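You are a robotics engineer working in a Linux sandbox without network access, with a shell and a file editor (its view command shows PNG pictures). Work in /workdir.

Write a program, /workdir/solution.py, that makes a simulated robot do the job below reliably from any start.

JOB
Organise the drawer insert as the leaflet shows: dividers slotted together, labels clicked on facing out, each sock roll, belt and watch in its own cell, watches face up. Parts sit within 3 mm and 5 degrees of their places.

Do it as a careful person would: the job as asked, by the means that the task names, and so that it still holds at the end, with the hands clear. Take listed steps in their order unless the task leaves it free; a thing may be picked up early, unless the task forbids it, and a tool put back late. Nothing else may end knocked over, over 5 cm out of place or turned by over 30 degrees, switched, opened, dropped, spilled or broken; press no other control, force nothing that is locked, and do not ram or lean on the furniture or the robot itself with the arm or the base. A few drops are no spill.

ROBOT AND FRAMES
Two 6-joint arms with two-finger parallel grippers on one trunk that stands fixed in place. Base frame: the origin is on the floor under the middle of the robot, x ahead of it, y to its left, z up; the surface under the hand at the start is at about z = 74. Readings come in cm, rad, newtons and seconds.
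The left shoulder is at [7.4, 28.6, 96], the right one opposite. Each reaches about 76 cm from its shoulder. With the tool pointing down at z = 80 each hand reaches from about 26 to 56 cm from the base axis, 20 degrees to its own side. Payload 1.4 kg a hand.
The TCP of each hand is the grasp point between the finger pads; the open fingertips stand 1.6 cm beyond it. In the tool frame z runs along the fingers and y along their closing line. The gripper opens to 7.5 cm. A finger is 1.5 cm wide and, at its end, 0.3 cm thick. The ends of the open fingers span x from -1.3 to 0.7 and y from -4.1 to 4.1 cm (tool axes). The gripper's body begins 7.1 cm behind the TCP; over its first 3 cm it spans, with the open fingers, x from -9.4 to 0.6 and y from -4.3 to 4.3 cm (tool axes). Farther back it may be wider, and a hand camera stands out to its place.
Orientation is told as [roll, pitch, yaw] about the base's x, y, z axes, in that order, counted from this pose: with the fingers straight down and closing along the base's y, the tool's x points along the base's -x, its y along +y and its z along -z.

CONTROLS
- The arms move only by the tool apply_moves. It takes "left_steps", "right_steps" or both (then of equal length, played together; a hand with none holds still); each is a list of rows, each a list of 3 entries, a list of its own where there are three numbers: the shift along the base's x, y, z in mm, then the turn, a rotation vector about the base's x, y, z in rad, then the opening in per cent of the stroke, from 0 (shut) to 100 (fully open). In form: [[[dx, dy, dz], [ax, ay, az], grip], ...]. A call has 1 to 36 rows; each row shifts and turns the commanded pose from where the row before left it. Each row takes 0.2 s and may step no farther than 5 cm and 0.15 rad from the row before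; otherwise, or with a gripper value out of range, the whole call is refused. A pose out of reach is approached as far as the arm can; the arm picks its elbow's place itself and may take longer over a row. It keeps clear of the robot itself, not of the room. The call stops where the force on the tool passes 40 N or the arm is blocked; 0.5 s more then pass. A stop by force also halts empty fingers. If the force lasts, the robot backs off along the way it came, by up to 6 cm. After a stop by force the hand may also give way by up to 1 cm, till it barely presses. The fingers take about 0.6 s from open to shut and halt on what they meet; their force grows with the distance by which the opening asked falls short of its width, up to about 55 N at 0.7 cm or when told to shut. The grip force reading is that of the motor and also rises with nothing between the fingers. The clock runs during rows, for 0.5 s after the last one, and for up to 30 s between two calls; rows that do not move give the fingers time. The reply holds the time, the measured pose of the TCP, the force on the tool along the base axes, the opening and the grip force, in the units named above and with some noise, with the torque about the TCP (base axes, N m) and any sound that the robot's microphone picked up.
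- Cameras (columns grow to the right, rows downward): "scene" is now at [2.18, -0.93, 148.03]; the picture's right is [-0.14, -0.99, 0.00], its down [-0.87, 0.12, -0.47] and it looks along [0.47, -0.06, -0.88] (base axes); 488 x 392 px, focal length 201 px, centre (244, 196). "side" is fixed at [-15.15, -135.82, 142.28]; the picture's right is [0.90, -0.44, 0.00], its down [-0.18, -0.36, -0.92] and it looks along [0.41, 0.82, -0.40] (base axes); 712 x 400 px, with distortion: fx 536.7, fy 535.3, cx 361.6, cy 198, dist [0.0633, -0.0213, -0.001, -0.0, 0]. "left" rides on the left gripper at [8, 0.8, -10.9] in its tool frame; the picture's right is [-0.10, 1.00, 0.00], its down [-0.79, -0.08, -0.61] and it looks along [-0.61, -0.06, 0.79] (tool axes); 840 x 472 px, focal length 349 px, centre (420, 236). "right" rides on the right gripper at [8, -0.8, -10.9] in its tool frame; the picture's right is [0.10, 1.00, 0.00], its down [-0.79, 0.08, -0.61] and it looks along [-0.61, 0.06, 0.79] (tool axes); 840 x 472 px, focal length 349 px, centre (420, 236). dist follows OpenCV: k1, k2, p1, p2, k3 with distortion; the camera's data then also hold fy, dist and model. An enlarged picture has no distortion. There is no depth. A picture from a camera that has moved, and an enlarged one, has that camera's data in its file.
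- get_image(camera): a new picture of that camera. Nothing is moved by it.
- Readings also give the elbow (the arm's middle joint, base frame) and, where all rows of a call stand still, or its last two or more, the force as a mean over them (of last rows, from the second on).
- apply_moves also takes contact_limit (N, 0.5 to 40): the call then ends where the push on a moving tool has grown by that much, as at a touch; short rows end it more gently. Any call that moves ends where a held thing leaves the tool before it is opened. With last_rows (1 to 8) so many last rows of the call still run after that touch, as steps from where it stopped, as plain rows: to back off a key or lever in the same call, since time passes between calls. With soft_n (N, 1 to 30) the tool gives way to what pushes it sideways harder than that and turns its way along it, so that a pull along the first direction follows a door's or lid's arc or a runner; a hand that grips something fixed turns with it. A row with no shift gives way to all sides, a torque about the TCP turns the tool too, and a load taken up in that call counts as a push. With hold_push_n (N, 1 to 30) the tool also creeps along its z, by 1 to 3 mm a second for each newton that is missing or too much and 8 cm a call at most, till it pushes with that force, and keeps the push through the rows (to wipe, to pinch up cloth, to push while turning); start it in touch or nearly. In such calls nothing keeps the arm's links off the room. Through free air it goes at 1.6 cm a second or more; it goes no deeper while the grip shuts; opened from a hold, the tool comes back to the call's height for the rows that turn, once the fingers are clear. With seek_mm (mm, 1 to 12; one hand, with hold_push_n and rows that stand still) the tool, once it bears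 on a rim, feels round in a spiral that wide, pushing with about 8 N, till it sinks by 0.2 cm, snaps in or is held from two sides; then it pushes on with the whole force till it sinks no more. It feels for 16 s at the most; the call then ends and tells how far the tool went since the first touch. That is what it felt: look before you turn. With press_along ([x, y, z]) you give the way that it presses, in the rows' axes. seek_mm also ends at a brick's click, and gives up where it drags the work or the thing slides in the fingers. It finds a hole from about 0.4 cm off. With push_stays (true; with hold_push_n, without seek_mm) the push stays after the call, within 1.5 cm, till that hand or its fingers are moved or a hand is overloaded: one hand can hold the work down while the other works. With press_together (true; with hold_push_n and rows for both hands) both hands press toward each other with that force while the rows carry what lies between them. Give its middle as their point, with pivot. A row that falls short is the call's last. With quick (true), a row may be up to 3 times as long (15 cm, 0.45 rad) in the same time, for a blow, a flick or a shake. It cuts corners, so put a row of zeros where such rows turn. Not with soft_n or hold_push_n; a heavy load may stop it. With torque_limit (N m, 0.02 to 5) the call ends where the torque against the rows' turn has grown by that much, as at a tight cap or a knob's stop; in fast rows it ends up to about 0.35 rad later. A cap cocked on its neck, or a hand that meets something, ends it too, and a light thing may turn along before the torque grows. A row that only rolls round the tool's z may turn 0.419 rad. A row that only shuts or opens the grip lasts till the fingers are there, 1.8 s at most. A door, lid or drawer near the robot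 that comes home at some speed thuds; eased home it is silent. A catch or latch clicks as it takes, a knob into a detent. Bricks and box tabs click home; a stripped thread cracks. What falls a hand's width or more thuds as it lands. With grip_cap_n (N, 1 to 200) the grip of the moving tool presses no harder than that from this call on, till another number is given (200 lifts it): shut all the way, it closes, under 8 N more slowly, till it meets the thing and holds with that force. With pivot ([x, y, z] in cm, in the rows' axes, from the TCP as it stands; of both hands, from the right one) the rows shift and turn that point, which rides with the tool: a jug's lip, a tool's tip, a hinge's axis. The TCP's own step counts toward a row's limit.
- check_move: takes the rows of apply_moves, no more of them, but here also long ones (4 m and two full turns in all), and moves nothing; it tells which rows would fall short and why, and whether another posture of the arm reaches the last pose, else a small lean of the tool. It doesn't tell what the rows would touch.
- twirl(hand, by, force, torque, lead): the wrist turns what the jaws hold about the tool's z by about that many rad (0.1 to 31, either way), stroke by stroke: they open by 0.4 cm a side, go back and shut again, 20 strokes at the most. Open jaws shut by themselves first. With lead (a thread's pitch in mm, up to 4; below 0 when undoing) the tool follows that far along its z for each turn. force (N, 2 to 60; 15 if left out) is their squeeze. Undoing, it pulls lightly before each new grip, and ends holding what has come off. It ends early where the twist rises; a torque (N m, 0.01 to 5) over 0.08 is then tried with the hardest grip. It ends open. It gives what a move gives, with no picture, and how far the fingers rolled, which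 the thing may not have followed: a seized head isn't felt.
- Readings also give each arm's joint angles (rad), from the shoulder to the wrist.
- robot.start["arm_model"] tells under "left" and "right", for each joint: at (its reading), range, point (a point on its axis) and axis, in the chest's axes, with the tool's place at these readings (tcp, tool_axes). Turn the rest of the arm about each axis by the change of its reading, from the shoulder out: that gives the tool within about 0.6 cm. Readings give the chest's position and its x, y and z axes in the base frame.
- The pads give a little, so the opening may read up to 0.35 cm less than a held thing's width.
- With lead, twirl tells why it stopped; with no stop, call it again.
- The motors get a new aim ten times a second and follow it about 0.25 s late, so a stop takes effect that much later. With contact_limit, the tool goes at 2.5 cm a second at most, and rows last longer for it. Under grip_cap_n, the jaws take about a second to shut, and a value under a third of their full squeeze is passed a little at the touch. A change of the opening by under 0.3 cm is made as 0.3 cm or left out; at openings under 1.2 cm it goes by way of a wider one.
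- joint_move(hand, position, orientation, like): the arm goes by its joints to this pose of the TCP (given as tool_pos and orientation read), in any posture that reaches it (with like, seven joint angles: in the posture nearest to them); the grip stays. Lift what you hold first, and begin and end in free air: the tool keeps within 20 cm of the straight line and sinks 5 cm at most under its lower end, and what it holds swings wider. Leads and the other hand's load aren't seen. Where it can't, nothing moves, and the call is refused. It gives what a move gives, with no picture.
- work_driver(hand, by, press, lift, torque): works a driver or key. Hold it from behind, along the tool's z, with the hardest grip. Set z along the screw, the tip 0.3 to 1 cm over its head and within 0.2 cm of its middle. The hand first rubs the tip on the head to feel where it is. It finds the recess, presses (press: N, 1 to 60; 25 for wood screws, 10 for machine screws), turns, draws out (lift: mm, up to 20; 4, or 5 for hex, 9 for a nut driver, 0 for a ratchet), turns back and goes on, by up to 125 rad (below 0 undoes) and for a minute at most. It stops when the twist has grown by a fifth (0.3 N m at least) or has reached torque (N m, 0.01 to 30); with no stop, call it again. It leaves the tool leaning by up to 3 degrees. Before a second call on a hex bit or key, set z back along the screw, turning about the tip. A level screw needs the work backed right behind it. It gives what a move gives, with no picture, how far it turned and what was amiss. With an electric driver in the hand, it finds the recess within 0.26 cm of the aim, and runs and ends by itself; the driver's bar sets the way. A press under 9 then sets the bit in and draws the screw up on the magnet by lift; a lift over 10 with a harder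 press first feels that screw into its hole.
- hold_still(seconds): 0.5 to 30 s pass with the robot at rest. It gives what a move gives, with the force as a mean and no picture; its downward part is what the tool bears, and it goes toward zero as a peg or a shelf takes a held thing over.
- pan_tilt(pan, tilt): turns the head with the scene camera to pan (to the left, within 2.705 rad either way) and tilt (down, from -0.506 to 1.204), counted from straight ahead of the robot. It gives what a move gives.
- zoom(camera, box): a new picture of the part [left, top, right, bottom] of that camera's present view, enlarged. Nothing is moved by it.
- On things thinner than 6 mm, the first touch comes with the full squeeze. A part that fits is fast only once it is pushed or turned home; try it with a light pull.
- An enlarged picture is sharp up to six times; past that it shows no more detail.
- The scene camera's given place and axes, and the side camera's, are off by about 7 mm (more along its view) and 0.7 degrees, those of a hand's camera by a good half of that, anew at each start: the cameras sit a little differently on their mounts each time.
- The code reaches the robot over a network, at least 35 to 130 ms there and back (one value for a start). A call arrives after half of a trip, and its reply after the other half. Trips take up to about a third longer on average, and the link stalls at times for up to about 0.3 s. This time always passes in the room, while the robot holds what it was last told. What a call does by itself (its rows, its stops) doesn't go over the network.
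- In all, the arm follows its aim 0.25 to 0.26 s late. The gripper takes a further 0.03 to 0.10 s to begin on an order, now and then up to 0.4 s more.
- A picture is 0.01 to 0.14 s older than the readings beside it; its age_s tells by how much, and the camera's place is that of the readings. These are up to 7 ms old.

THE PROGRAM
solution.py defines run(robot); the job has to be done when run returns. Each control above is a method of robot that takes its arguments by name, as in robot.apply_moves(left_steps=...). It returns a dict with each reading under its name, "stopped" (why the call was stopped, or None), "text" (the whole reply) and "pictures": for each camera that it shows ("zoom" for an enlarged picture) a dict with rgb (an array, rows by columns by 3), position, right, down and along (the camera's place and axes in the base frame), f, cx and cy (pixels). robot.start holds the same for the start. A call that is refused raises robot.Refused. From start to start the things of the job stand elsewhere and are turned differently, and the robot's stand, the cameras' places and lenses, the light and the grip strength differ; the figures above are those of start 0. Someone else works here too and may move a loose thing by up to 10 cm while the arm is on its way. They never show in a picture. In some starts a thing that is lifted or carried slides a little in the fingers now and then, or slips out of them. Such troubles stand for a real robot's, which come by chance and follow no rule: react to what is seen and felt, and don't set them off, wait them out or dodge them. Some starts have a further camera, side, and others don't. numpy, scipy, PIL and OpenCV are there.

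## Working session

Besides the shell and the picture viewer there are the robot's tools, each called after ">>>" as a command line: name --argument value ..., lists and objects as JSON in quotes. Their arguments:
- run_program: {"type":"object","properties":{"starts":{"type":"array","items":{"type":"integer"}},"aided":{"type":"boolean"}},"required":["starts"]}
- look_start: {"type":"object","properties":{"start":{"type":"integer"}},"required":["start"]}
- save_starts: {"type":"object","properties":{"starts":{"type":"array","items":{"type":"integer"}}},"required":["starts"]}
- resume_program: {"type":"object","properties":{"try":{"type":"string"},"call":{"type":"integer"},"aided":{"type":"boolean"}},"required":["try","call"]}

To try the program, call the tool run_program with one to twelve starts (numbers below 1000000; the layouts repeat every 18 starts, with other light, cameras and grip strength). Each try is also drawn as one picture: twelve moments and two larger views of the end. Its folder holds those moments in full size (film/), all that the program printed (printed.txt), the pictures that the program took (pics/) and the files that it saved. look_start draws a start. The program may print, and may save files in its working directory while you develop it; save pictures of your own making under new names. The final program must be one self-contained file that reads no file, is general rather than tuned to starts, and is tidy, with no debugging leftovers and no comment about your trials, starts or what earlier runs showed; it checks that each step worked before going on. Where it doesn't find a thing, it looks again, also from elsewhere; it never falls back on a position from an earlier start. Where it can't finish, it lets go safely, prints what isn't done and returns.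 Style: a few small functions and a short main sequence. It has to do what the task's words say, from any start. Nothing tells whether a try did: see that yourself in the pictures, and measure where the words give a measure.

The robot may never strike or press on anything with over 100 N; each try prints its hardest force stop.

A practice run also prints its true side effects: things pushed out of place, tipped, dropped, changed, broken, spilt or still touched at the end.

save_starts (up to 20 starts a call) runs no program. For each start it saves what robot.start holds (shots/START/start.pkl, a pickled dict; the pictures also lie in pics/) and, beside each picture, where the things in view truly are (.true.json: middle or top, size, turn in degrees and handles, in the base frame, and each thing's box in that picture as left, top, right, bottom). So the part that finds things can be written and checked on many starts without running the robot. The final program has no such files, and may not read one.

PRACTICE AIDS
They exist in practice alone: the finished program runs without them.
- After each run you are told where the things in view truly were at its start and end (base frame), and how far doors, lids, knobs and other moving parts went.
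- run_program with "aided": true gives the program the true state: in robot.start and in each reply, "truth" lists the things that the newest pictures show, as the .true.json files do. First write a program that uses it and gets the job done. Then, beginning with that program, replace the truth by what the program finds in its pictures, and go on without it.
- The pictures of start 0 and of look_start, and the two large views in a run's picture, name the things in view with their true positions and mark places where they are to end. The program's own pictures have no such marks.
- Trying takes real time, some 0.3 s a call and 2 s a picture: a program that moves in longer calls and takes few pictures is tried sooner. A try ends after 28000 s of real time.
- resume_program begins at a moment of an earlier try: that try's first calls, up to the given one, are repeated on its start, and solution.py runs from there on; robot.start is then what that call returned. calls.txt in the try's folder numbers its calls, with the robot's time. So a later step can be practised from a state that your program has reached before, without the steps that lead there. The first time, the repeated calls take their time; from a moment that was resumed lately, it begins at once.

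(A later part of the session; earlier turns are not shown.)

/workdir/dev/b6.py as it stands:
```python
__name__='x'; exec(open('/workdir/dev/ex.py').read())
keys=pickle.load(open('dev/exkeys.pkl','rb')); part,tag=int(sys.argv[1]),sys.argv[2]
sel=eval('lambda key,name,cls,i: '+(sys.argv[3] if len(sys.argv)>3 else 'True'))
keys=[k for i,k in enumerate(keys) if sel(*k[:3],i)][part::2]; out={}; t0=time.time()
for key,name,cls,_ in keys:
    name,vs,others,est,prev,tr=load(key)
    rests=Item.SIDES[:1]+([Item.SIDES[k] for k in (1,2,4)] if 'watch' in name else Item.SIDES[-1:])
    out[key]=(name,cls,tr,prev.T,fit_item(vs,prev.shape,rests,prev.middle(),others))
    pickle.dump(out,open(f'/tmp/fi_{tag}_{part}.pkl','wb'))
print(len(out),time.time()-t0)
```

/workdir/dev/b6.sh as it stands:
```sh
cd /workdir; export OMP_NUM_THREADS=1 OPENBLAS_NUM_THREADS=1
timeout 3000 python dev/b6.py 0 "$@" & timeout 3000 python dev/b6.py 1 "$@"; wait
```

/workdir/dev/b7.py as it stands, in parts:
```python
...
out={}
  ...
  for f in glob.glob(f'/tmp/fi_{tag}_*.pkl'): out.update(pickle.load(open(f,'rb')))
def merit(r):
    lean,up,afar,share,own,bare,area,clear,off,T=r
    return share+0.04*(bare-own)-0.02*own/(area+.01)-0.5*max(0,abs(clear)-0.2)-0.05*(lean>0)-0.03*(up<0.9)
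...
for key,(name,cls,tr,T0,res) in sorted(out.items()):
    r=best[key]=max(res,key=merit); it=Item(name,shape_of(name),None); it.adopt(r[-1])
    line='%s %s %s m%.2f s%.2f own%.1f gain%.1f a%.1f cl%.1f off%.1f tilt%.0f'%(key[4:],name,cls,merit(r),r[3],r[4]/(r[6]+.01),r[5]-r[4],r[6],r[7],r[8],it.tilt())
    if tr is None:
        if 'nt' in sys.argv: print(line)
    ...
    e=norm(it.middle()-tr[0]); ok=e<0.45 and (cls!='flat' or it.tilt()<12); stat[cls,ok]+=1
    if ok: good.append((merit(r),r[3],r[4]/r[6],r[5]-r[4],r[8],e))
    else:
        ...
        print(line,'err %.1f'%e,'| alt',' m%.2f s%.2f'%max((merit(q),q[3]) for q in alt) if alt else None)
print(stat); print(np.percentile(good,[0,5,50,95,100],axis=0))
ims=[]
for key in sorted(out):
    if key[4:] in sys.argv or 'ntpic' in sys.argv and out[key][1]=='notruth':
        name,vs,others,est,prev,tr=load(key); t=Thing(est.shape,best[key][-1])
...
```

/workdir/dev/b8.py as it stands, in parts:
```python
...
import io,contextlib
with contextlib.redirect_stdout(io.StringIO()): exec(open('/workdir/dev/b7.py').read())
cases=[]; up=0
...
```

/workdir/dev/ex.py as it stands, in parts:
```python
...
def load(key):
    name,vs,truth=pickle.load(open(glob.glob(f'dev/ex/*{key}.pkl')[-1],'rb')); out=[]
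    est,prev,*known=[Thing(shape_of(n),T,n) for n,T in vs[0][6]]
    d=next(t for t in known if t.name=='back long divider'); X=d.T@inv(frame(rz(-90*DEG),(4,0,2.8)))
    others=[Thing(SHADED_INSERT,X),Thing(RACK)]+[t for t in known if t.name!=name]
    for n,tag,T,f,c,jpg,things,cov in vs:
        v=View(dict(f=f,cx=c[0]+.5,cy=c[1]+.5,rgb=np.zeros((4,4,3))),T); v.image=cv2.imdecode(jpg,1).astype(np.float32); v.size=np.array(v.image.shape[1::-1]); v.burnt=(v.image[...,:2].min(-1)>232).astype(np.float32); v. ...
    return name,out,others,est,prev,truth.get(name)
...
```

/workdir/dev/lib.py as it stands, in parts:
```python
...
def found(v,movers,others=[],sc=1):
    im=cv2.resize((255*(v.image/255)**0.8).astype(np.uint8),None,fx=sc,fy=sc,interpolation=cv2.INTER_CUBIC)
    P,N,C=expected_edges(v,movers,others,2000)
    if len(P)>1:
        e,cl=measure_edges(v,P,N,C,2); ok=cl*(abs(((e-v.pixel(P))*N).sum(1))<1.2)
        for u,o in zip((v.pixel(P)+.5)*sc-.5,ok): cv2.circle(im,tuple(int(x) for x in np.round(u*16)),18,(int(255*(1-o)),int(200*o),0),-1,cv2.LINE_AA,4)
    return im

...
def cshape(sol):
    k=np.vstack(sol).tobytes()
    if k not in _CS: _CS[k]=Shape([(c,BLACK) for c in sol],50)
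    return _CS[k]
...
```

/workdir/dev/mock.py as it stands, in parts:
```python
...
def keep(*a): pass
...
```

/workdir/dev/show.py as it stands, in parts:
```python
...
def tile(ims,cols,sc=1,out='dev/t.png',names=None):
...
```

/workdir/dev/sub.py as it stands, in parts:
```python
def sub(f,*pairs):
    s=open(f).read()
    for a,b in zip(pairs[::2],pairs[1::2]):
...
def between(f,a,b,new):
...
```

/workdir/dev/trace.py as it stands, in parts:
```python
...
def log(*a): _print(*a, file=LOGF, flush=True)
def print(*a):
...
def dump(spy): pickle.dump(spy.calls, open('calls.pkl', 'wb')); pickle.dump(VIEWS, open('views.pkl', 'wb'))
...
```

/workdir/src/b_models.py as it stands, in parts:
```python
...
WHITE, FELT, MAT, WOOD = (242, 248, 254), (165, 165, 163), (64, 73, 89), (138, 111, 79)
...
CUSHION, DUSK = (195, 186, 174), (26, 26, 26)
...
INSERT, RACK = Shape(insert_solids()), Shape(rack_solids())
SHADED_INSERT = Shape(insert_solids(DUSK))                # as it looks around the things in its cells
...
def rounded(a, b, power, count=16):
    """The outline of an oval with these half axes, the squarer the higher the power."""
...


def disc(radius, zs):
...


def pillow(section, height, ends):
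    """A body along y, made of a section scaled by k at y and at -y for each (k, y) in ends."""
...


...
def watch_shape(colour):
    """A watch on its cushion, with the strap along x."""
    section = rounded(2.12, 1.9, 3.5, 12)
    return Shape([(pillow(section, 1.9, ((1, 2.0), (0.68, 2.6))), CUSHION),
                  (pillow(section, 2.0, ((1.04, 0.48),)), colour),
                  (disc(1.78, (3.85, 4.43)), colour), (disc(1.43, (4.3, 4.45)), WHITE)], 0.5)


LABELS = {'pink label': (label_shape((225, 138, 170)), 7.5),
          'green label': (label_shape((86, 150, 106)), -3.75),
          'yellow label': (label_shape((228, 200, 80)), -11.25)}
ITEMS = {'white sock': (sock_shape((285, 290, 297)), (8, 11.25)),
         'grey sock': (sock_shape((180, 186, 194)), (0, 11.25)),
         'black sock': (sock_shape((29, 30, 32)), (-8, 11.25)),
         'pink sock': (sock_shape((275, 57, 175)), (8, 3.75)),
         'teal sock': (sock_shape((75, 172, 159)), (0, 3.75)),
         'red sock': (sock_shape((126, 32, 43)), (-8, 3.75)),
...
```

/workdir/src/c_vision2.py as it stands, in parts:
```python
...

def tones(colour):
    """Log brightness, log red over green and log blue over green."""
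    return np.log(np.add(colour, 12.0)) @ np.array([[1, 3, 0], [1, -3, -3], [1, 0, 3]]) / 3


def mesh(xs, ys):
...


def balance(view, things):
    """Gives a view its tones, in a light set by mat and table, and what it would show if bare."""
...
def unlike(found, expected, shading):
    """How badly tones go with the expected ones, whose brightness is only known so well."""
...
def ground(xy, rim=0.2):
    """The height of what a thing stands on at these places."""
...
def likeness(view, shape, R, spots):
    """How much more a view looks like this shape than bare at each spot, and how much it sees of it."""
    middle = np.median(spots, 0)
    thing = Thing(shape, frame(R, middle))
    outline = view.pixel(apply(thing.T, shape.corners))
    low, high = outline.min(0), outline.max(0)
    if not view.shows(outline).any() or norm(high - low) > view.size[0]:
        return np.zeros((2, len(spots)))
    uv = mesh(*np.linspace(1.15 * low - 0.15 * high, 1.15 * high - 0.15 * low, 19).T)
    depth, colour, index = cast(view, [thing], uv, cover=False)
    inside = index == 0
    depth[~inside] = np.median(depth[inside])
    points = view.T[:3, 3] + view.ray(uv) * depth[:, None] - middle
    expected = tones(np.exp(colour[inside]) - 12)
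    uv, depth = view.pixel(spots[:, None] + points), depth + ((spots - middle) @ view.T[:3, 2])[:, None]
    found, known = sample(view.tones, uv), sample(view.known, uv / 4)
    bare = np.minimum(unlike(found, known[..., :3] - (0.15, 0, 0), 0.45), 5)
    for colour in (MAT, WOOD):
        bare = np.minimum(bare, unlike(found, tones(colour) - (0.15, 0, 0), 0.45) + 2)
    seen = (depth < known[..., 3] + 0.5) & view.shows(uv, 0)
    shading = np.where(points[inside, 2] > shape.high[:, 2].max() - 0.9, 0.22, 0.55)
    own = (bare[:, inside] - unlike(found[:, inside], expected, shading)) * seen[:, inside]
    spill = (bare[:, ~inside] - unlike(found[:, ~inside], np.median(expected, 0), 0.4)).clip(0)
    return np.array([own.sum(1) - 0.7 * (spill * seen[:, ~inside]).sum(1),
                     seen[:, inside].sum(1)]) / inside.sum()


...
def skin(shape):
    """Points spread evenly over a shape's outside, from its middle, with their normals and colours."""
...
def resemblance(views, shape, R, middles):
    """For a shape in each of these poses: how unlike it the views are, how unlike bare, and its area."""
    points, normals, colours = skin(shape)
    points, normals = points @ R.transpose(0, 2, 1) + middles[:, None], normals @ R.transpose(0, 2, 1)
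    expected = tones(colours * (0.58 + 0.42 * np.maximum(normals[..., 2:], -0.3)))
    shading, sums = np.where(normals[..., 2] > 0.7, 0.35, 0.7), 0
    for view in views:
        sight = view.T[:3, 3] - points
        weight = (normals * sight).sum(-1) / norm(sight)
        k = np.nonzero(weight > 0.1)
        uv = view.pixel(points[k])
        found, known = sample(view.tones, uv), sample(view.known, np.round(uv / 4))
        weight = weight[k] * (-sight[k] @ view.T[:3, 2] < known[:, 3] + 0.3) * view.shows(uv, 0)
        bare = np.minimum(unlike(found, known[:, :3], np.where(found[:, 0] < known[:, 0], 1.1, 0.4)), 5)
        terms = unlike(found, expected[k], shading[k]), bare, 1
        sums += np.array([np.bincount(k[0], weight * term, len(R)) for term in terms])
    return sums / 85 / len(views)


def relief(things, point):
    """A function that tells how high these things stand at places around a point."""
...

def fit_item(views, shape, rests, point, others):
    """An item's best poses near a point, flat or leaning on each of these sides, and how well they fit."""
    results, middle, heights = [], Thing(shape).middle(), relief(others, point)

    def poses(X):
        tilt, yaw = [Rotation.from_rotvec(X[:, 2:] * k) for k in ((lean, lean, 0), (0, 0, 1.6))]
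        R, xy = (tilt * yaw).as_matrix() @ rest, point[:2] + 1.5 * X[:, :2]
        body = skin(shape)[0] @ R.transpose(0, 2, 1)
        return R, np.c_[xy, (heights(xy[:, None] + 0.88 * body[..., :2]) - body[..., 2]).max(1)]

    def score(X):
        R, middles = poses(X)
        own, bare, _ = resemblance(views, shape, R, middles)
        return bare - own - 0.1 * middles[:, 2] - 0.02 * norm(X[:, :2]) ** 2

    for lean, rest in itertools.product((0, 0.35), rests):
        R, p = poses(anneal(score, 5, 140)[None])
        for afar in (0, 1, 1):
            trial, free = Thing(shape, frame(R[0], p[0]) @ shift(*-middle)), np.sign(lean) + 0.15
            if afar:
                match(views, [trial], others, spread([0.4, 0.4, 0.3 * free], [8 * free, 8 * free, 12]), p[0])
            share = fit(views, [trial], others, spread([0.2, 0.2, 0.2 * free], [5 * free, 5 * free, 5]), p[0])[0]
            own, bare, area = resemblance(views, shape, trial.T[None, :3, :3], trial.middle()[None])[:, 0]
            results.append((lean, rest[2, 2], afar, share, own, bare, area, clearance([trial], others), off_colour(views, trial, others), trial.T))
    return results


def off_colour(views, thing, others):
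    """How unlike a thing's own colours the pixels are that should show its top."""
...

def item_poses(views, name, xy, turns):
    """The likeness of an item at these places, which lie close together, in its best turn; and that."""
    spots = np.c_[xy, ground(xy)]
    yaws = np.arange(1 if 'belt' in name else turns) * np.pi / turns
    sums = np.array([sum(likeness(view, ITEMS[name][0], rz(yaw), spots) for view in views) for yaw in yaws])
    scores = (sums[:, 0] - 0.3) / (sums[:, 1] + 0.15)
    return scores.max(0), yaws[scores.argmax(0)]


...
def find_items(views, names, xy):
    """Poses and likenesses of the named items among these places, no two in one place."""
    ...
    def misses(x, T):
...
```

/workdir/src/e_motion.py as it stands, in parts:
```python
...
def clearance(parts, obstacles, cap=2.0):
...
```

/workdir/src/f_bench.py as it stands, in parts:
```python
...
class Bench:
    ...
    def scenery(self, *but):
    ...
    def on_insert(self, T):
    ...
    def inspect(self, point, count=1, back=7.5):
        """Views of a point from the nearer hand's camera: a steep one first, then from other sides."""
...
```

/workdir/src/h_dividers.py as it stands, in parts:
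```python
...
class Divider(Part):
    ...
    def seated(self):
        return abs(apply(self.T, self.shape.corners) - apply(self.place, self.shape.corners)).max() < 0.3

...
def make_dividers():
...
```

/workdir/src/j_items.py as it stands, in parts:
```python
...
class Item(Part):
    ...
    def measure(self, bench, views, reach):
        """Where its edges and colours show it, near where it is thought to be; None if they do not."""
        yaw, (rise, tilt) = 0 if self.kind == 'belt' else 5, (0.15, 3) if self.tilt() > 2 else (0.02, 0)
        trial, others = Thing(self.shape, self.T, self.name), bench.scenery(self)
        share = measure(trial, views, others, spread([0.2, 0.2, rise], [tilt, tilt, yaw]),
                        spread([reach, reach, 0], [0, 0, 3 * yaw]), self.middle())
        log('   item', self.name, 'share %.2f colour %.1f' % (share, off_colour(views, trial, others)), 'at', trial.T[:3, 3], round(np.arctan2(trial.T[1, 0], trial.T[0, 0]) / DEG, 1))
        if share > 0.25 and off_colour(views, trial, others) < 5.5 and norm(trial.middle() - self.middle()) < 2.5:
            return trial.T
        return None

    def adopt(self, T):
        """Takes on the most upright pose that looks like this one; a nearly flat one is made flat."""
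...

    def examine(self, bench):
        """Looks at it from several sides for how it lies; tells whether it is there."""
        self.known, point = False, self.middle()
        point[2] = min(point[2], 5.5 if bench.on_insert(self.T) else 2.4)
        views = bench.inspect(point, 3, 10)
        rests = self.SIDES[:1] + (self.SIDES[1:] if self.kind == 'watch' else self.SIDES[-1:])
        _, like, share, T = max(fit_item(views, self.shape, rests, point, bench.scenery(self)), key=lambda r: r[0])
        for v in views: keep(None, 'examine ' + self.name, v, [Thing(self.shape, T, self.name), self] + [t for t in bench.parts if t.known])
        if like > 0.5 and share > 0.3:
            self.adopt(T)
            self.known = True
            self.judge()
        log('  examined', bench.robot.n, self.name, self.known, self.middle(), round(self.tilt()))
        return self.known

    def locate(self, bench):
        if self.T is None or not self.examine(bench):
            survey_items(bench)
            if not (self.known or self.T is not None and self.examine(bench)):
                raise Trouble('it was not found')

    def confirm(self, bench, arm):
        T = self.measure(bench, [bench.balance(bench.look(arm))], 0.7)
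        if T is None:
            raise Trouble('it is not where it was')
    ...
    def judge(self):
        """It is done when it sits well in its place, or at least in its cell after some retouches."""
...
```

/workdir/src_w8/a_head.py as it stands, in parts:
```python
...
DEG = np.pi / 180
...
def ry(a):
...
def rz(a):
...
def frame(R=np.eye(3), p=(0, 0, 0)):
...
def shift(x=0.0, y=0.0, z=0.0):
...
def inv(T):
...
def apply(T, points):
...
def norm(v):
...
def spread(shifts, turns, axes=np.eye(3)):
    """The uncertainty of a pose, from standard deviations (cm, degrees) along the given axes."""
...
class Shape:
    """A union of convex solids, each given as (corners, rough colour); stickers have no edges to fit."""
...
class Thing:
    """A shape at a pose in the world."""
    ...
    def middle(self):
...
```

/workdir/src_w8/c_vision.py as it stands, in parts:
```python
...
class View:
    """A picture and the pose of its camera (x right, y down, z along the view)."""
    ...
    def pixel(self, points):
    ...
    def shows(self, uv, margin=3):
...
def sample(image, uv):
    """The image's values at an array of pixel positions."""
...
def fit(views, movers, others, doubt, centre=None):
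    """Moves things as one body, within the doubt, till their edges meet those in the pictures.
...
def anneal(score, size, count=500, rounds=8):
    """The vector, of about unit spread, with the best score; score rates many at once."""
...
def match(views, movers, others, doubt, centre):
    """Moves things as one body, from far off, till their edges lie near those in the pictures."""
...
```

View /workdir/dev/t.png

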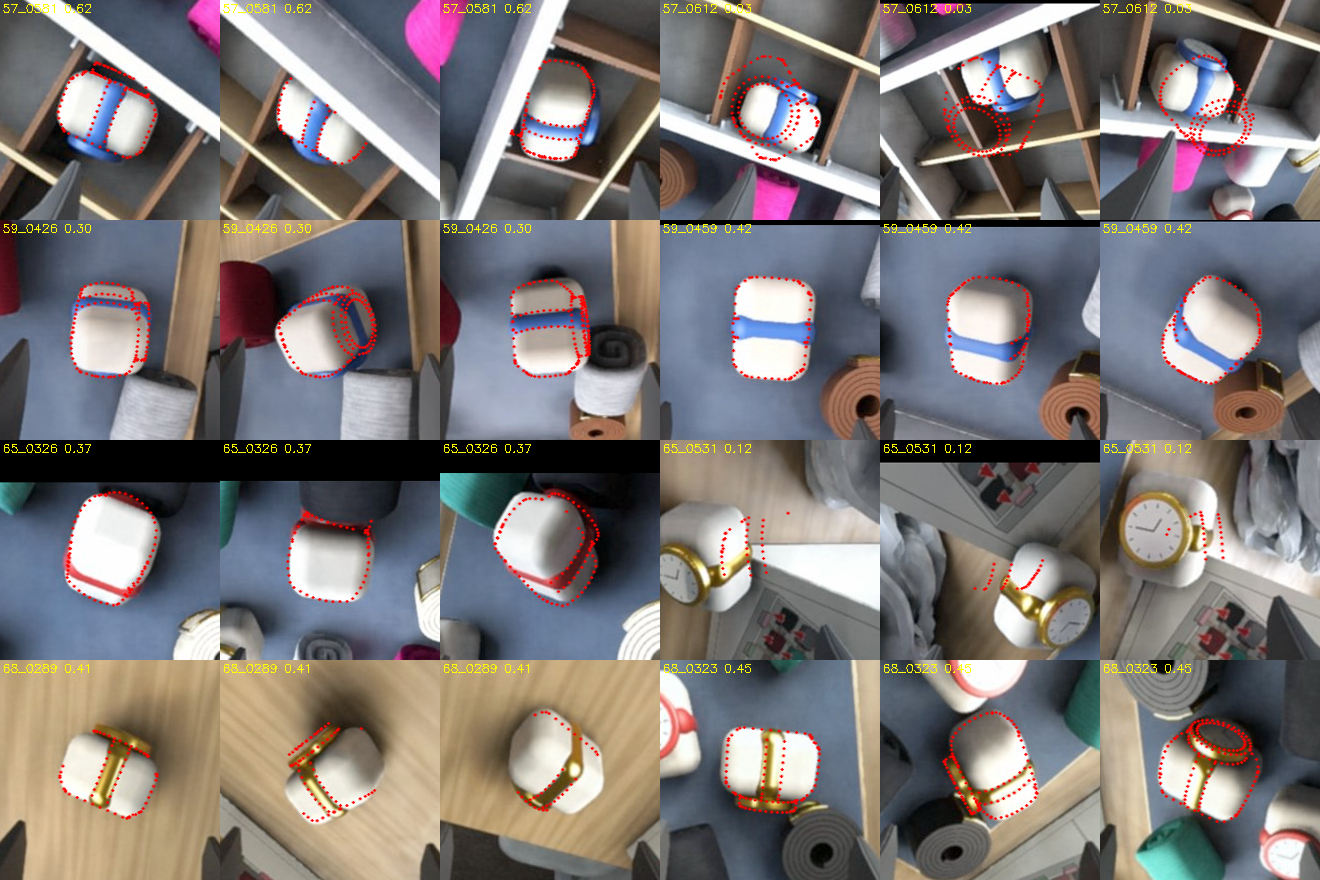

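```bash
cd /workdir; cat > /tmp/e5.py <<'EOF'
exec(open('dev/sub.py').read())
between('src/b_models.py','''    section = rounded(2.12, 1.9, 3.5, 12)''','''

LABELS =''','''    return Shape([(pillow(rounded(2.16, 1.81, 4, 12), 1.99, ((1, 2.1), (0.76, 2.62))), CUSHION),
                  (pillow(rounded(2.23, 2.02, 4, 12), 2.02, ((1, 0.45),)), colour),
                  (disc(1.78, (3.85, 4.43)), colour), (disc(1.45, (4.3, 4.45)), WHITE)], 0.5)
''')
between('src/c_vision2.py','def fit_item','def item_poses','''def colour_fit(views, thing):
    """How unlike a thing the views are where it lies, and how much less unlike than bare."""
    own, bare, area = resemblance(views, thing.shape, thing.T[None, :3, :3], thing.middle()[None])[:, 0]
    return (own + 0.05) / (area + 0.01), bare - own


def polish(views, shape, T, others, reach, leans):
    """An item's pose fitted by its edges from this far off, with its merit and whether it is credible."""
    trial, free = Thing(shape, T), 0.15 + leans
    if reach:
        match(views, [trial], others, spread([reach, reach, 0.3 * free], [8 * free, 8 * free, 12]), trial.middle())
    share = fit(views, [trial], others, spread([0.2, 0.2, 0.2 * free], [5 * free, 5 * free, 5]), trial.middle())[0]
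    share -= 0.5 * max(0, abs(clearance([trial], others)) - 0.2)
    misfit, gain = colour_fit(views, trial)
    log('    polish', leans, reach, np.array([share, misfit, gain, trial.T[2, 2]])) if share > 0.36 else 0
    return Fit(share + 0.07 * gain - 0.06 * leans - 0.03 * (trial.T[2, 2] < 0.9), share * (misfit < 4.2), trial.T)


def fit_item(views, shape, sides, point, others):
    """The best pose of an item near a point, where it lies flat or leaning on any of these sides."""
    fits, centred, heights = [], shift(*-Thing(shape).middle()), relief(others, point)

    def poses(X):
        tilt, yaw = [Rotation.from_rotvec(X[:, 2:] * k) for k in ((0.35 * leans, 0.35 * leans, 0), (0, 0, 1.6))]
        R, xy = (tilt * yaw).as_matrix() @ side, point[:2] + 1.5 * X[:, :2]
        body = skin(shape)[0] @ R.transpose(0, 2, 1)
        return R, np.c_[xy, (heights(xy[:, None] + 0.88 * body[..., :2]) - body[..., 2]).max(1)]

    def score(X):
        R, middles = poses(X)
        own, bare, _ = resemblance(views, shape, R, middles)
        return bare - own - 0.1 * middles[:, 2] - 0.02 * norm(X[:, :2]) ** 2

    for leans, side in itertools.product((False, True), sides):
        (R,), (middle,) = poses(anneal(score, 5, 140)[None])
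        fits += [polish(views, shape, frame(R, middle) @ centred, others, reach, leans) for reach in (0, 0.4, 0.4)]
    T = max(fits, key=lambda f: f.merit).T
    fits += [polish(views, shape, T @ inv(centred) @ frame(ry(roll * DEG)) @ centred, others, reach,
                    abs(T[2, :3]).max() < 0.99) for roll in (0, 90, 180, 270) for reach in (0, 0.3)]
    return max(fits, key=lambda f: f.merit)


''')
sub('src/c_vision2.py','''def tones(colour):''','''Fit = namedtuple('Fit', 'merit share T')


def tones(colour):''')
sub('src/j_items.py',"(share, off_colour(views, trial, others))","(share, colour_fit(views, trial)[0])",
"off_colour(views, trial, others) < 5.5","colour_fit(views, trial)[0] < 5.5")
EOF
python /tmp/e5.py; sed -i 's/^def merit(r):/def merit(r): return r[0]\ndef old(r):/; s/r=best\[key\]=max(res,key=merit)/r=best[key]=res/' dev/b7.py; python - <<'EOF'
exec(open('/workdir/dev/sub.py').read())
between('/workdir/dev/b7.py',"    line=","    if tr is None","    line='%s %s %s m%.2f s%.2f tilt%.0f'%(key[4:],name,cls,r[0],r[1],it.tilt())\n")
between('/workdir/dev/b7.py',"    if ok: good","print(stat)","    if ok: good.append((r[0],r[1],e))\n    if not ok or r[1]<0.45: print(line,'err %.1f'%e)\n")
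sub('/workdir/dev/b7.py',"out[key][1]=='notruth'","'watch' in out[key][0] and best[key][2][2,2]<0.9")
sub('/workdir/dev/b6.py',"fit_item(vs,prev.shape,rests,prev.middle(),others)","tuple(fit_item(vs,prev.shape,rests,prev.middle(),others))")
EOF
dev/b6.sh b "cls in ('tipped','far') or key[4:] in '55_0344 56_0406 56_0429 56_0547 56_0580 56_0622 57_0581 57_0612 59_0426 59_0459 60_0293 61_0466 62_1012 65_0326 66_0946 60_0470 68_0946 68_0374 62_0992' or cls=='flat' and i%8==1"; timeout 300 python dev/b7.py b ntpic
```

```text
39 350.5013847351074
39 361.12388038635254
54_1096 teal sock tipped m0.49 s0.41 tilt89 err 0.2
57_0503 gold watch far m0.44 s0.33 tilt94 err 0.0
57_0529 gold watch tipped m0.45 s0.33 tilt88 err 0.1
59_0290 gold watch far m0.37 s0.30 tilt2 err 7.8
59_1159 black belt far m0.36 s0.38 tilt86 err 2.5
60_0470 black sock flat m0.64 s0.60 tilt0 err 0.6
61_1089 brown belt far m0.39 s0.00 tilt68 err 75.6
62_0622 teal sock tipped m0.91 s0.82 tilt42 err 0.8
65_0462 gold watch far m0.13 s0.00 tilt3 err 16.6
65_0531 gold watch tipped m0.29 s0.31 tilt125 err 3.7
65_1153 white sock flat m0.94 s0.00 tilt0 err 0.1
65_1188 white sock far m0.01 s0.00 tilt0 err 60.3
66_0300 gold watch tipped m0.45 s0.38 tilt90 err 10.9
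66_0712 grey sock tipped m0.23 s0.27 tilt86 err 7.5
66_0753 grey sock far m-0.46 s-0.62 tilt0 err 47.1
68_0946 grey sock flat m0.33 s0.34 tilt88 err 0.7
Counter({('tipped', True): 27, ('flat', np.True_): 17, ('far', np.False_): 6, ('far', True): 5, ('tipped', np.False_): 4, ('flat', np.False_): 2})
[[0.44 0.   0.03]
 [0.49 0.36 0.03]
 [0.85 0.75 0.11]
 [1.09 0.91 0.25]
 [1.13 0.95 0.36]]
```

View /workdir/dev/t.png

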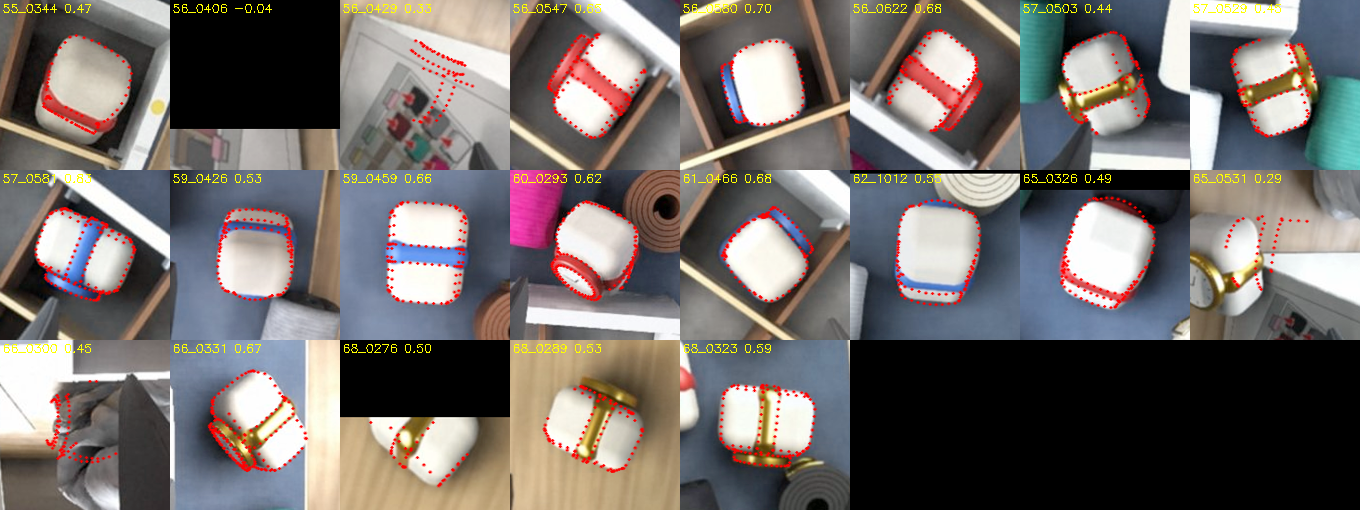

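```bash
cd /workdir; cat > /tmp/e6.py <<'EOF'
exec(open('dev/sub.py').read())
between('src/c_vision2.py','def polish','def item_poses','''def polish(views, shape, T, others, reach):
    """An item's pose as its edges fit from this far off, with a merit and the share of edges found."""
    leans = abs(T[2, :3]).max() < 0.997
    trial, free = Thing(shape, T), 0.15 + leans
    if reach:
        match(views, [trial], others, spread([reach, reach, 0.3 * free], [8 * free, 8 * free, 14]), trial.middle())
    share = fit(views, [trial], others, spread([0.2, 0.2, 0.2 * free], [5 * free, 5 * free, 5]), trial.middle())[0]
    misfit, gain = colour_fit(views, trial)
    share -= 0.5 * max(0, abs(clearance([trial], others)) - 0.2) + 0.2 * max(0, misfit - 4)
    return Fit(share + 0.07 * gain - 0.06 * leans - 0.03 * (trial.T[2, 2] < 0.9), share, trial.T)


def fit_item(views, shape, sides, point, others):
    """The best pose of an item near a point, where it lies flat or leaning on any of these sides."""
    fits, centred, heights = [], shift(*-Thing(shape).middle()), relief(others, point)

    def resting(R, xy):
        body = skin(shape)[0] @ R.transpose(0, 2, 1)
        return R, np.c_[xy, (heights(xy[:, None] + 0.88 * body[..., :2]) - body[..., 2]).max(1)]

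    def poses(X):
        tilt, yaw = [Rotation.from_rotvec(X[:, 2:] * k) for k in ((lean, lean, 0), (0, 0, 1.6))]
        return resting((tilt * yaw).as_matrix() @ side, point[:2] + 1.5 * X[:, :2])

    def score(X):
        R, middles = poses(X)
        own, bare, _ = resemblance(views, shape, R, middles)
        return bare - own - 0.1 * middles[:, 2] - 0.02 * norm(X[:, :2]) ** 2

    def consider(turns, middles, reaches):
        fits.extend(polish(views, shape, frame(R, middle) @ centred, others, reach)
                    for R, middle in zip(turns, middles) for reach in reaches)
        return max(fits, key=lambda f: f.merit)

    for lean, side in itertools.product((0, 0.35), sides):
        T = consider(*poses(anneal(score, 5, 140)[None]), (0, 0.4, 0.4)).T @ inv(centred)
    consider([T[:3, :3] @ ry(k * 90 * DEG) for k in range(4)], [T[:3, 3]] * 4, (0, 0.3))
    return consider(*resting(np.array([rz(k * 30 * DEG) for k in range(6)]), np.tile(T[:2, 3], (6, 1))), (0.7,))


''')
sub('src/c_vision2.py',"""        terms = unlike(found, expected[k], shading[k]), bare, 1
""","""        for colour in (MAT, WOOD):
            bare = np.minimum(bare, unlike(found, tones(colour) - (0.15, 0, 0), 0.45) + 2)
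        terms = unlike(found, expected[k], shading[k]), np.where(known[:, 0] > 2.5, bare, 2.5), 1
""")
between('src/j_items.py','    def examine','    def locate','''    def examine(self, bench):
        """Looks at it from several sides for how it lies; tells whether it is there."""
        self.known, others = False, bench.scenery(self)
        sides = [self.SIDES[k] for k in ((0, 1, 2, 4) if self.kind == 'watch' else (0, 4))]
        T = shift(z=min(0, (5.5 if bench.on_insert(self.T) else 2.4) - self.middle()[2])) @ self.T
        for _ in range(3):
            point = apply(T, self.centre)
            views = bench.inspect(point, 3, 10)
            best = max((polish(views, self.shape, T, others, reach) for reach in (0, 0.4)), key=lambda f: f.merit)
            first = best
            if best.share < 0.62:
                best = max(best, fit_item(views, self.shape, sides, point, others), key=lambda f: f.merit)
            T = best.T
            for v in views: keep(None, 'examine ' + self.name, v, [Thing(self.shape, T, self.name), self] + [t for t in bench.parts if t.known])
            log('  examined', bench.robot.n, self.name, np.array([first.share, best.merit, best.share]), apply(T, self.centre), 'up %.2f' % T[2, 2])
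            if best.merit < 0.25 or norm((apply(T, self.centre) - point)[:2]) < 2.5:
                break
        if best.merit > 0.42 and best.share > 0.3:
            self.adopt(T)
            self.known = True
            self.judge()
        return self.known

''')
sub('src/h_dividers.py',"""        return abs(apply(self.T, self.shape.corners) - apply(self.place, self.shape.corners)).max() < 0.3""",
"""        misses = apply(self.T, self.shape.corners) - apply(self.place, self.shape.corners)
        return max(abs(misses[:, :2]).max(), misses[:, 2].max(), -misses[:, 2].min() / 2) < 0.3""")
EOF
python /tmp/e6.py; cat > dev/b9.py <<'EOF'
__name__='x'; exec(open('/workdir/dev/ex.py').read())
NAMES=list(ITEMS)
if len(sys.argv)>2: exec(open(sys.argv[2]).read())
TAB=[]
def log(*a):
    if a[0]=='ITEM TABLE': TAB.append(a[3])
for d in sorted(glob.glob('runs/02[79]_*'))[int(sys.argv[1])::2]:
    f='dev/ex/S'+d[5:]+'.svy'
    if not os.path.exists(f):
        V=[v for v in pickle.load(open(d+'/views.pkl','rb')) if v[1]=='items']; C=pickle.load(open(d+'/calls.pkl','rb'))
        if not V: continue
        t0=next(c[3]['truth'] for c in C if len(c[3].get('truth',[]))==16)
        o=np.array(t0[0]['centre']); o[2]=74.8; e=np.array(t0[5]['centre'])-o; a=np.arctan2(e[1],e[0])-np.arctan2(35.7,2)
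        t1=[c[3]['truth'] for c in C[:V[0][0]] if len(c[3].get('truth',[]))==16][-1]
        pickle.dump(([v for v in V if v[0]==V[0][0]],[((np.array(t['centre'])-o)@rz(a),t['yaw']-a/DEG) for t in t1[6:]]),open(f,'wb')); del V,C
    vs,truth=pickle.load(open(f,'rb')); ds=make_dividers(); others=[Thing(SHADED_INSERT),Thing(RACK)]+[Thing(t.shape,t.place) for t in ds]; out=[]
    for n,tag,T,fo,c,jpg,things,cov in vs:
        v=View(dict(f=fo,cx=c[0]+.5,cy=c[1]+.5,rgb=np.zeros((4,4,3))),T); v.image=cv2.imdecode(jpg,1).astype(np.float32); v.size=np.array(v.image.shape[1::-1]); v.burnt=(v.image[...,:2].min(-1)>232).astype(np.float32); v.cover=[Thing(cshape(sol),U) for U,sol in cov]; out.append(balance(v,others))
    xy=mesh(np.arange(-17,23,1.25),np.arange(-55,13,1.25)); xy=xy[(xy[:,1]<-18)|(xy[:,0]>15)&(xy[:,1]<-10)]; t0=time.time()
    F=find_items(out,NAMES,xy); tab=TAB[-1]; r,c=linear_sum_assignment(tab,maximize=True); tot=tab[r,c].sum(); mg=[]
    for i,k in zip(r,c): t=tab.copy(); t[i,k]=-99; mg.append(tot-t[linear_sum_assignment(t,maximize=True)].sum())
    err=[norm(F[n][0][:2,3]-t[0][:2]) if n in F else 99 for n,t in zip(NAMES,truth)]
    yaw=[abs((np.arctan2(F[n][0][1,0],F[n][0][0,0])/DEG-t[1])%180-90) for n,t in zip(NAMES,truth) if n in F and 'belt' not in n]
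    print(d[5:],'err %.1f/%.1f yaw %.0f/%.0f minscore %.1f margin %.1f %s t%.0f'%(np.median(err),max(err),np.median(yaw),max(yaw),min(s for _,s in F.values()),min(mg),NAMES[np.argmin(mg)],time.time()-t0),flush=True)
EOF
cat > /tmp/v3.py <<'EOF'
def item_poses(views, name, xy, turns):
    shape=ITEMS[name][0]; yaws = np.arange(1 if 'belt' in name else turns) * np.pi / turns
    middles = np.c_[xy, ground(xy)+Thing(shape).middle()[2]]
    own,bare,area=np.stack([resemblance(views, shape, np.tile(rz(yaw),(len(xy),1,1)), middles) for yaw in yaws],1)
    scores=(bare-own-0.04)/(area+0.02)
    return scores.max(0), yaws[scores.argmax(0)]
EOF
export OMP_NUM_THREADS=1; (timeout 280 python dev/b9.py 0 > /tmp/o1.txt 2>&1 & timeout 280 python dev/b9.py 1 > /tmp/o2.txt 2>&1; wait); (timeout 280 python dev/b9.py 0 /tmp/v3.py > /tmp/o3.txt 2>&1 & timeout 280 python dev/b9.py 1 /tmp/v3.py > /tmp/o4.txt 2>&1; wait); paste <(sort /tmp/o[12].txt) <(sort /tmp/o[34].txt | cut -c10-)
```

```text
027_start36 err 0.2/0.3 yaw 3/4 minscore 0.2 margin 1.8 gold watch t39	36 err 0.2/99.0 yaw 4/6 minscore 1.2 margin 0.1 gold watch t26
027_start37 err 0.2/0.5 yaw 4/4 minscore -0.2 margin 1.3 black sock t32	37 err 0.2/0.8 yaw 4/16 minscore 0.0 margin 1.3 white sock t29
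027_start38 err 0.1/0.2 yaw 4/6 minscore 0.7 margin 1.5 grey sock t40	38 err 0.1/0.3 yaw 4/6 minscore 1.4 margin 1.6 blue watch t33
027_start39 err 0.2/0.3 yaw 4/4 minscore -0.2 margin 0.2 white sock t35	39 err 0.2/99.0 yaw 4/6 minscore 0.8 margin 0.0 gold watch t26
027_start41 err 0.1/0.3 yaw 4/6 minscore 0.1 margin 1.9 gold watch t28	41 err 0.1/0.4 yaw 4/16 minscore 0.3 margin 1.7 gold watch t29
027_start43 err 0.2/0.3 yaw 4/8 minscore 1.0 margin 1.9 gold watch t29	43 err 0.1/0.4 yaw 3/6 minscore 0.5 margin 1.3 white sock t32
027_start44 err 0.1/0.4 yaw 4/6 minscore 1.0 margin 2.1 gold watch t30	44 err 0.1/0.6 yaw 4/5 minscore 0.4 margin 2.1 white sock t23
027_start45 err 0.1/0.2 yaw 1/4 minscore -0.5 margin 1.5 gold watch t30	45 err 0.1/0.4 yaw 1/6 minscore 0.2 margin 1.5 white sock t24
027_start47 err 0.2/0.4 yaw 4/6 minscore -0.8 margin 0.8 white sock t31	47 err 0.2/0.4 yaw 4/6 minscore -0.2 margin 0.9 white sock t28
027_start48 err 0.1/0.3 yaw 4/4 minscore 0.8 margin 1.9 gold watch t30	48 err 0.2/0.4 yaw 4/10 minscore 1.0 margin 1.3 white sock t27
027_start53 err 0.2/0.3 yaw 4/8 minscore 0.7 margin 1.4 gold watch t33	53 err 0.1/0.4 yaw 4/16 minscore 0.6 margin 1.3 white sock t28
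029_start54 err 0.2/0.3 yaw 3/4 minscore -0.4 margin 1.5 gold watch t29	54 err 0.2/99.0 yaw 4/6 minscore 0.6 margin 0.1 gold watch t25
029_start55 err 0.1/0.5 yaw 4/6 minscore 0.7 margin 1.9 gold watch t22	55 err 0.1/0.8 yaw 4/6 minscore 0.6 margin 2.2 gold watch t24
029_start56 err 0.1/0.2 yaw 4/4 minscore 1.1 margin 1.8 grey sock t31	56 err 0.1/0.3 yaw 4/10 minscore 0.9 margin 1.6 blue watch t30
029_start57 err 0.2/0.3 yaw 4/6 minscore 0.2 margin 1.8 gold watch t27	57 err 0.1/99.0 yaw 4/16 minscore 0.4 margin 0.2 gold watch t23
029_start59 err 0.1/0.2 yaw 4/6 minscore 0.5 margin 1.8 gold watch t28	59 err 0.1/0.4 yaw 4/16 minscore 0.9 margin 1.5 gold watch t28
029_start60 err 0.1/0.3 yaw 4/7 minscore -1.0 margin 1.9 gold watch t24	60 err 0.1/0.6 yaw 3/6 minscore 0.3 margin 1.7 blue watch t31
	61 err 0.1/0.4 yaw 3/16 minscore 0.8 margin 1.9 gold watch t26
	62 err 0.1/0.6 yaw 4/6 minscore 0.4 margin 1.8 white sock t28
	64 err 0.1/0.6 yaw 4/6 minscore 0.7 margin 1.7 gold watch t27
```

```bash
cd /workdir; for s in 39 47; do grep -m1 -A14 "ITEM TABLE" runs/027_start$s/log.txt | sed -n '2,3p;10,11p;14,15p'; done
```

```text
 [[-4.   0.4 -4.5 -5.  -0.7 -4.  -0.6 -5.4 -5.4 -1.6 -1.7 -3.3 -7.1 -6.7]
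 [-4.   2.9 -4.3 -4.3  2.1 -4.   1.3 -5.1 -5.4  0.4 -0.8 -2.1 -7.1 -6.7]
 [-4.  -0.7 -4.2 -4.6 -2.1 -4.   0.8 -5.2 -5.1 -1.4 -1.7 -2.1 -6.4 -6.4]
 [-4.   0.3 -4.1 -3.7 -0.7 -3.9  0.3 -5.1 -4.5  1.2 -0.5  0.1 -5.6 -5.5]
 [[ 17.   7.  -4.  17. -11.  -2.  -3.   7. -11.   7. -13.  14.   7. -10.]
 [-21. -22. -39. -36. -31. -22. -30. -40. -22. -31. -40. -50. -55. -55.]]
 [[-4.  -4.1 -4.3 -0.6 -5.3 -4.  -2.7 -1.9 -2.2 -2.3 -5.5 -3.  -7.2 -7.1]
 [-4.  -4.  -4.3  2.3 -5.2 -3.9  1.2  0.9  0.1 -0.1 -5.4 -0.4 -7.2 -7.1]
 [-4.  -4.1 -3.5 -1.4 -5.1 -4.  -3.6  0.  -1.7 -1.5 -5.1 -2.8 -6.6 -6.3]
 [-4.  -3.9 -3.1 -0.3 -5.2 -3.9 -1.6 -0.1  0.9  1.  -4.4 -1.2 -5.7 -5.4]
 [[ 14.  -2.  17.   7.   7.  -2. -11.  -2.   7.  14. -11. -13.  10.   6.]
 [-38. -40. -49. -22. -40. -22. -31. -31. -31. -25. -22. -45. -55. -55.]]
```

```bash
cd /workdir; python - <<'EOF'
s=open('dev/b9.py').read(); i=s.index("    xy=mesh(np.arange(-17")
open('dev/b10.py','w').write(s[:i]+'''    o=[]
    for k in (0,1):
        P=np.c_[truth[k][0][:2]+mesh(*[np.linspace(-1,1,5)]*2),np.full(25,truth[k][0][2]+2.3)]
        o.append([np.median(sample(v.tones,v.pixel(P))[:,0]) if v.shows(v.pixel(P)).all() and (sample(v.known,v.pixel(P)/4)[:,3]>(P-v.T[:3,3])@v.T[:3,2]).all() else np.nan for v in out])
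    o=np.array(o); print(d[5:],(np.exp(np.nanmedian(o,1))-12).round(),o[0]-o[1])
''')
EOF
export OMP_NUM_THREADS=1; (timeout 280 python dev/b10.py 0 > /tmp/o1.txt 2>&1 & timeout 280 python dev/b10.py 1 > /tmp/o2.txt 2>&1; wait); sort /tmp/o[12].txt
```

```text
027_start36 [235. 174.] [0.29  nan 0.24  nan  nan  nan  nan 0.55]
027_start37 [255. 184.] [0.3   nan 0.36  nan  nan  nan  nan 0.31]
027_start38 [260. 141.] [0.44  nan 0.51  nan  nan  nan 0.61 0.59]
027_start39 [191. 182.] [0.09  nan 0.08  nan  nan  nan 0.01 0.14]
027_start41 [256. 162.] [0.45  nan 0.48  nan  nan  nan  nan 0.47]
027_start43 [233. 176.] [0.24  nan  nan  nan  nan  nan  nan  nan]
027_start44 [272. 171.] [0.35  nan 0.4   nan  nan  nan 0.49 0.48]
027_start45 [330. 201.] [0.39  nan 0.44  nan  nan  nan 0.59 0.5 ]
027_start47 [182. 160.] [0.19  nan 0.24  nan  nan  nan  nan 0.02]
027_start48 [250. 172.] [0.32  nan 0.4   nan  nan  nan  nan 0.38]
027_start53 [230. 174.] [0.33  nan  nan  nan  nan  nan  nan  nan]
029_start54 [206. 163.] [0.43  nan 0.19  nan  nan  nan 0.26 0.24]
029_start55 [292. 137.] [0.68  nan 0.75  nan  nan  nan  nan 0.84]
029_start56 [255. 142.] [0.46  nan 0.5   nan  nan  nan 0.59 0.58]
029_start57 [276. 155.] [0.49  nan 0.52  nan  nan  nan 0.61 0.53]
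029_start59 [236. 151.] [0.31  nan 0.46  nan  nan  nan  nan 0.43]
029_start60 [260. 182.] [0.38  nan 0.29  nan  nan  nan 0.43 0.45]
029_start61 [256. 137.] [0.55  nan  nan  nan  nan  nan  nan 0.65]
029_start62 [227. 142.] [0.41  nan 0.37  nan  nan  nan 0.52 0.47]
029_start64 [227. 145.] [0.38  nan 0.35  nan  nan  nan 0.48 0.55]
029_start65 [238. 178.] [0.28  nan 0.33  nan  nan  nan  nan 0.17]
029_start66 [199. 174.] [0.22  nan 0.09  nan  nan  nan  nan 0.23]
029_start68 [228. 168.] [0.27  nan 0.3   nan  nan  nan  nan 0.31]
```

```bash
cd /workdir; python - <<'EOF'
import pickle,cv2,numpy as np
rows=[]
for s in ('027_start39','027_start47'):
    vs,_=pickle.load(open(f'dev/ex/S{s}.svy','rb'))
    rows.append(np.hstack([cv2.resize(im,(int(im.shape[1]*330/im.shape[0]),330),interpolation=cv2.INTER_AREA) for im in [cv2.imdecode(vs[k][5],1) for k in (0,7)]]))
cv2.imwrite('dev/t.png',np.vstack(rows)[:,:,::-1])
EOF
```

```text
(no output)
```

View /workdir/dev/t.png

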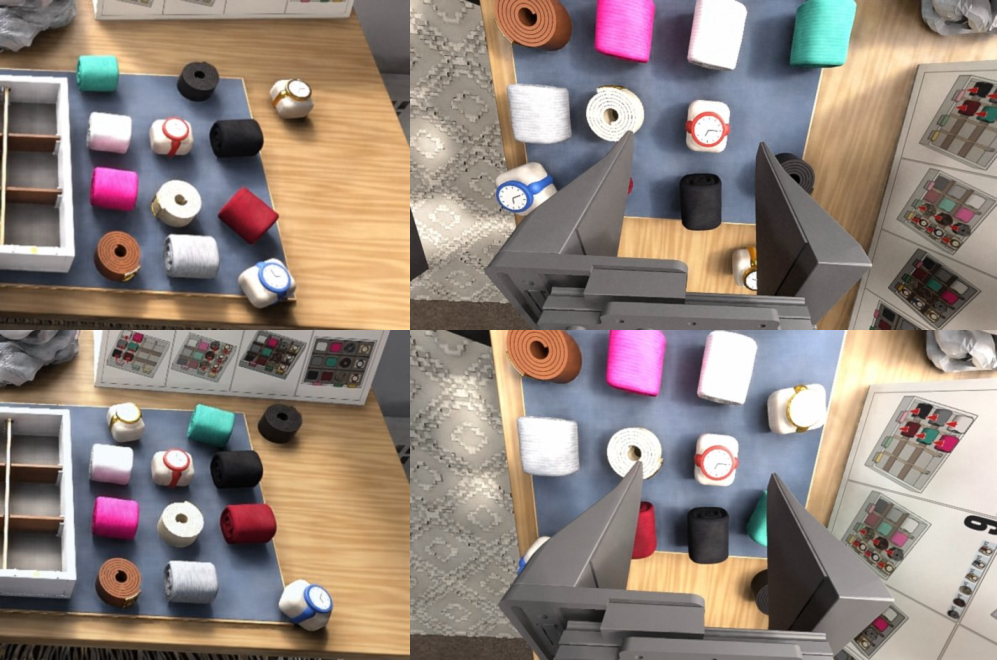

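```bash
cd /workdir; python - <<'EOF'
s=open('dev/b9.py').read(); i=s.index("    xy=mesh(np.arange(-17")
open('dev/b10.py','w').write(s[:i]+'''    o=[]
    for k in (0,1):
        T=frame(rz((truth[k][1]+90)*DEG),truth[k][0]); P=apply(T,np.insert(mesh(np.linspace(-1.3,1.3,33),np.linspace(-1.6,1.6,41)),2,2.3,axis=1)).reshape(41,33,3); r=[]
        for v in out:
            uv=v.pixel(P)
            if v.shows(uv).all() and (sample(v.known,uv/4)[...,3]>(P-v.T[:3,3])@v.T[:3,2]).all():
                b=np.ascontiguousarray(sample(v.tones,uv)[...,0]); h=cv2.GaussianBlur(b,(0,0),1)-cv2.GaussianBlur(b,(0,0),2.5); h=h[4:-4,4:-4]
                g=h-h.mean(0); g=g-g.mean(1,keepdims=True); r.append((1000*h.std(),1000*g.std()))
        o.append(np.array(r))
    print(d[5:],[np.median(q,0).round(1) for q in o],*[q[:,1].round(1) for q in o])
''')
EOF
export OMP_NUM_THREADS=1; (timeout 280 python dev/b10.py 0 > /tmp/o1.txt 2>&1 & timeout 280 python dev/b10.py 1 > /tmp/o2.txt 2>&1; wait); sort /tmp/o[12].txt | sed 's/array//g'
```

```text
027_start36 [([2.9, 2.2], dtype=float32), ([17.8, 14.9], dtype=float32)] [2.  2.6 0.2 2.4] [11.  17.1 14.9]
027_start37 [([2.6, 2.2], dtype=float32), ([14.9, 12.7], dtype=float32)] [2.6 2.9 1.8 1.4] [11.8 14.8 13.6 11.1]
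027_start38 [([2. , 1.8], dtype=float32), ([15.4, 13.2], dtype=float32)] [0.7 0.5 3.3 2.9] [16.6 12.6 13.2 13.1]
027_start39 [([1.6, 1.4], dtype=float32), ([18.3, 15.1], dtype=float32)] [1.  1.2 1.8 1.4 1.7] [14.7 15.5 10.1 16.3]
027_start41 [([4.6, 4. ], dtype=float32), ([16.5, 14.1], dtype=float32)] [4.3 4.7 3.7 2.4] [14.1 12.2 14.1]
027_start43 [([2.1, 1.9], dtype=float32), ([18.2, 15.1], dtype=float32)] [2.  1.9 1.9 0.5] [19.5 10.8]
027_start44 [([2.4, 2.2], dtype=float32), ([18. , 15.7], dtype=float32)] [1.3 2.2 2.9 1.8 2.6] [18.4 13. ]
027_start45 [([0.3, 0.2], dtype=float32), ([15.7, 13.4], dtype=float32)] [0.  2.8 0.6 0.  0.2] [14.4 14.5 11.9 12.3]
027_start47 [([1.5, 1.3], dtype=float32), ([18.2, 14.9], dtype=float32)] [1.6 1.6 1.1 0.5] [14.9 18.1 12.5]
027_start48 [([4.6, 2.1], dtype=float32), ([16.7, 14.4], dtype=float32)] [2.1 2.9 2.2 1.1 2. ] [18.8 14.5 14.2 13.9]
027_start53 [([4.4, 3.9], dtype=float32), ([14.3, 12.8], dtype=float32)] [4.7 4.7 3.1 2.8] [13.5 12.6 12.8]
029_start54 [([0.5, 0.5], dtype=float32), ([20. , 15.5], dtype=float32)] [3.3 3.3 0.5 0.1 0.1] [14.6 14.9 16.2 17.9]
029_start55 [([2.6, 2.2], dtype=float32), ([16.2, 14.3], dtype=float32)] [1.4 1.8 2.7 5.5] [11.5 14.5 14.  14.8]
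029_start56 [([1.5, 1.4], dtype=float32), ([13.3, 11.7], dtype=float32)] [0.8 1.4 1.4 2.9 1.2] [14.5 12.4  9.  11. ]
029_start57 [([1.6, 0.9], dtype=float32), ([16. , 13.7], dtype=float32)] [2.6 2.  0.8 0.9 0.7] [12.8 16.  13.2 14.2]
029_start59 [([1.5, 1.3], dtype=float32), ([17.6, 15.3], dtype=float32)] [1.6 1.3 1.1] [16.3 15.3 13.9]
029_start60 [([3. , 2.7], dtype=float32), ([15.8, 13.7], dtype=float32)] [1.5 1.3 2.9 2.8 2.7] [13.7 13.7 12.8 13.9]
029_start61 [([2.1, 2. ], dtype=float32), ([13.3, 11.4], dtype=float32)] [2.  2.2 1.7] [11.6 11.1]
029_start62 [([2.3, 2.1], dtype=float32), ([15.1, 13.3], dtype=float32)] [3.1 3.5 2.1 0.5 1.8] [14.3 12.2]
029_start64 [([1.6, 1.4], dtype=float32), ([13.6, 12. ], dtype=float32)] [1.3 1.1 1.7 1.9 1.4] [14.7 11.5 10.1 12.5]
029_start65 [([1.6, 1.5], dtype=float32), ([18.8, 16.1], dtype=float32)] [2.4 2.8 0.6 0.2] [14.8 16.4 16.1]
029_start66 [([1.6, 1.5], dtype=float32), ([16.5, 13.7], dtype=float32)] [1.5 3.6 1.5 1.1 1.4] [13.7 13.8  7.4 20.2]
029_start68 [([1.4, 1.3], dtype=float32), ([18.5, 15.7], dtype=float32)] [1.3 0.8 1.4] [15.7 17.1 15.1]
```

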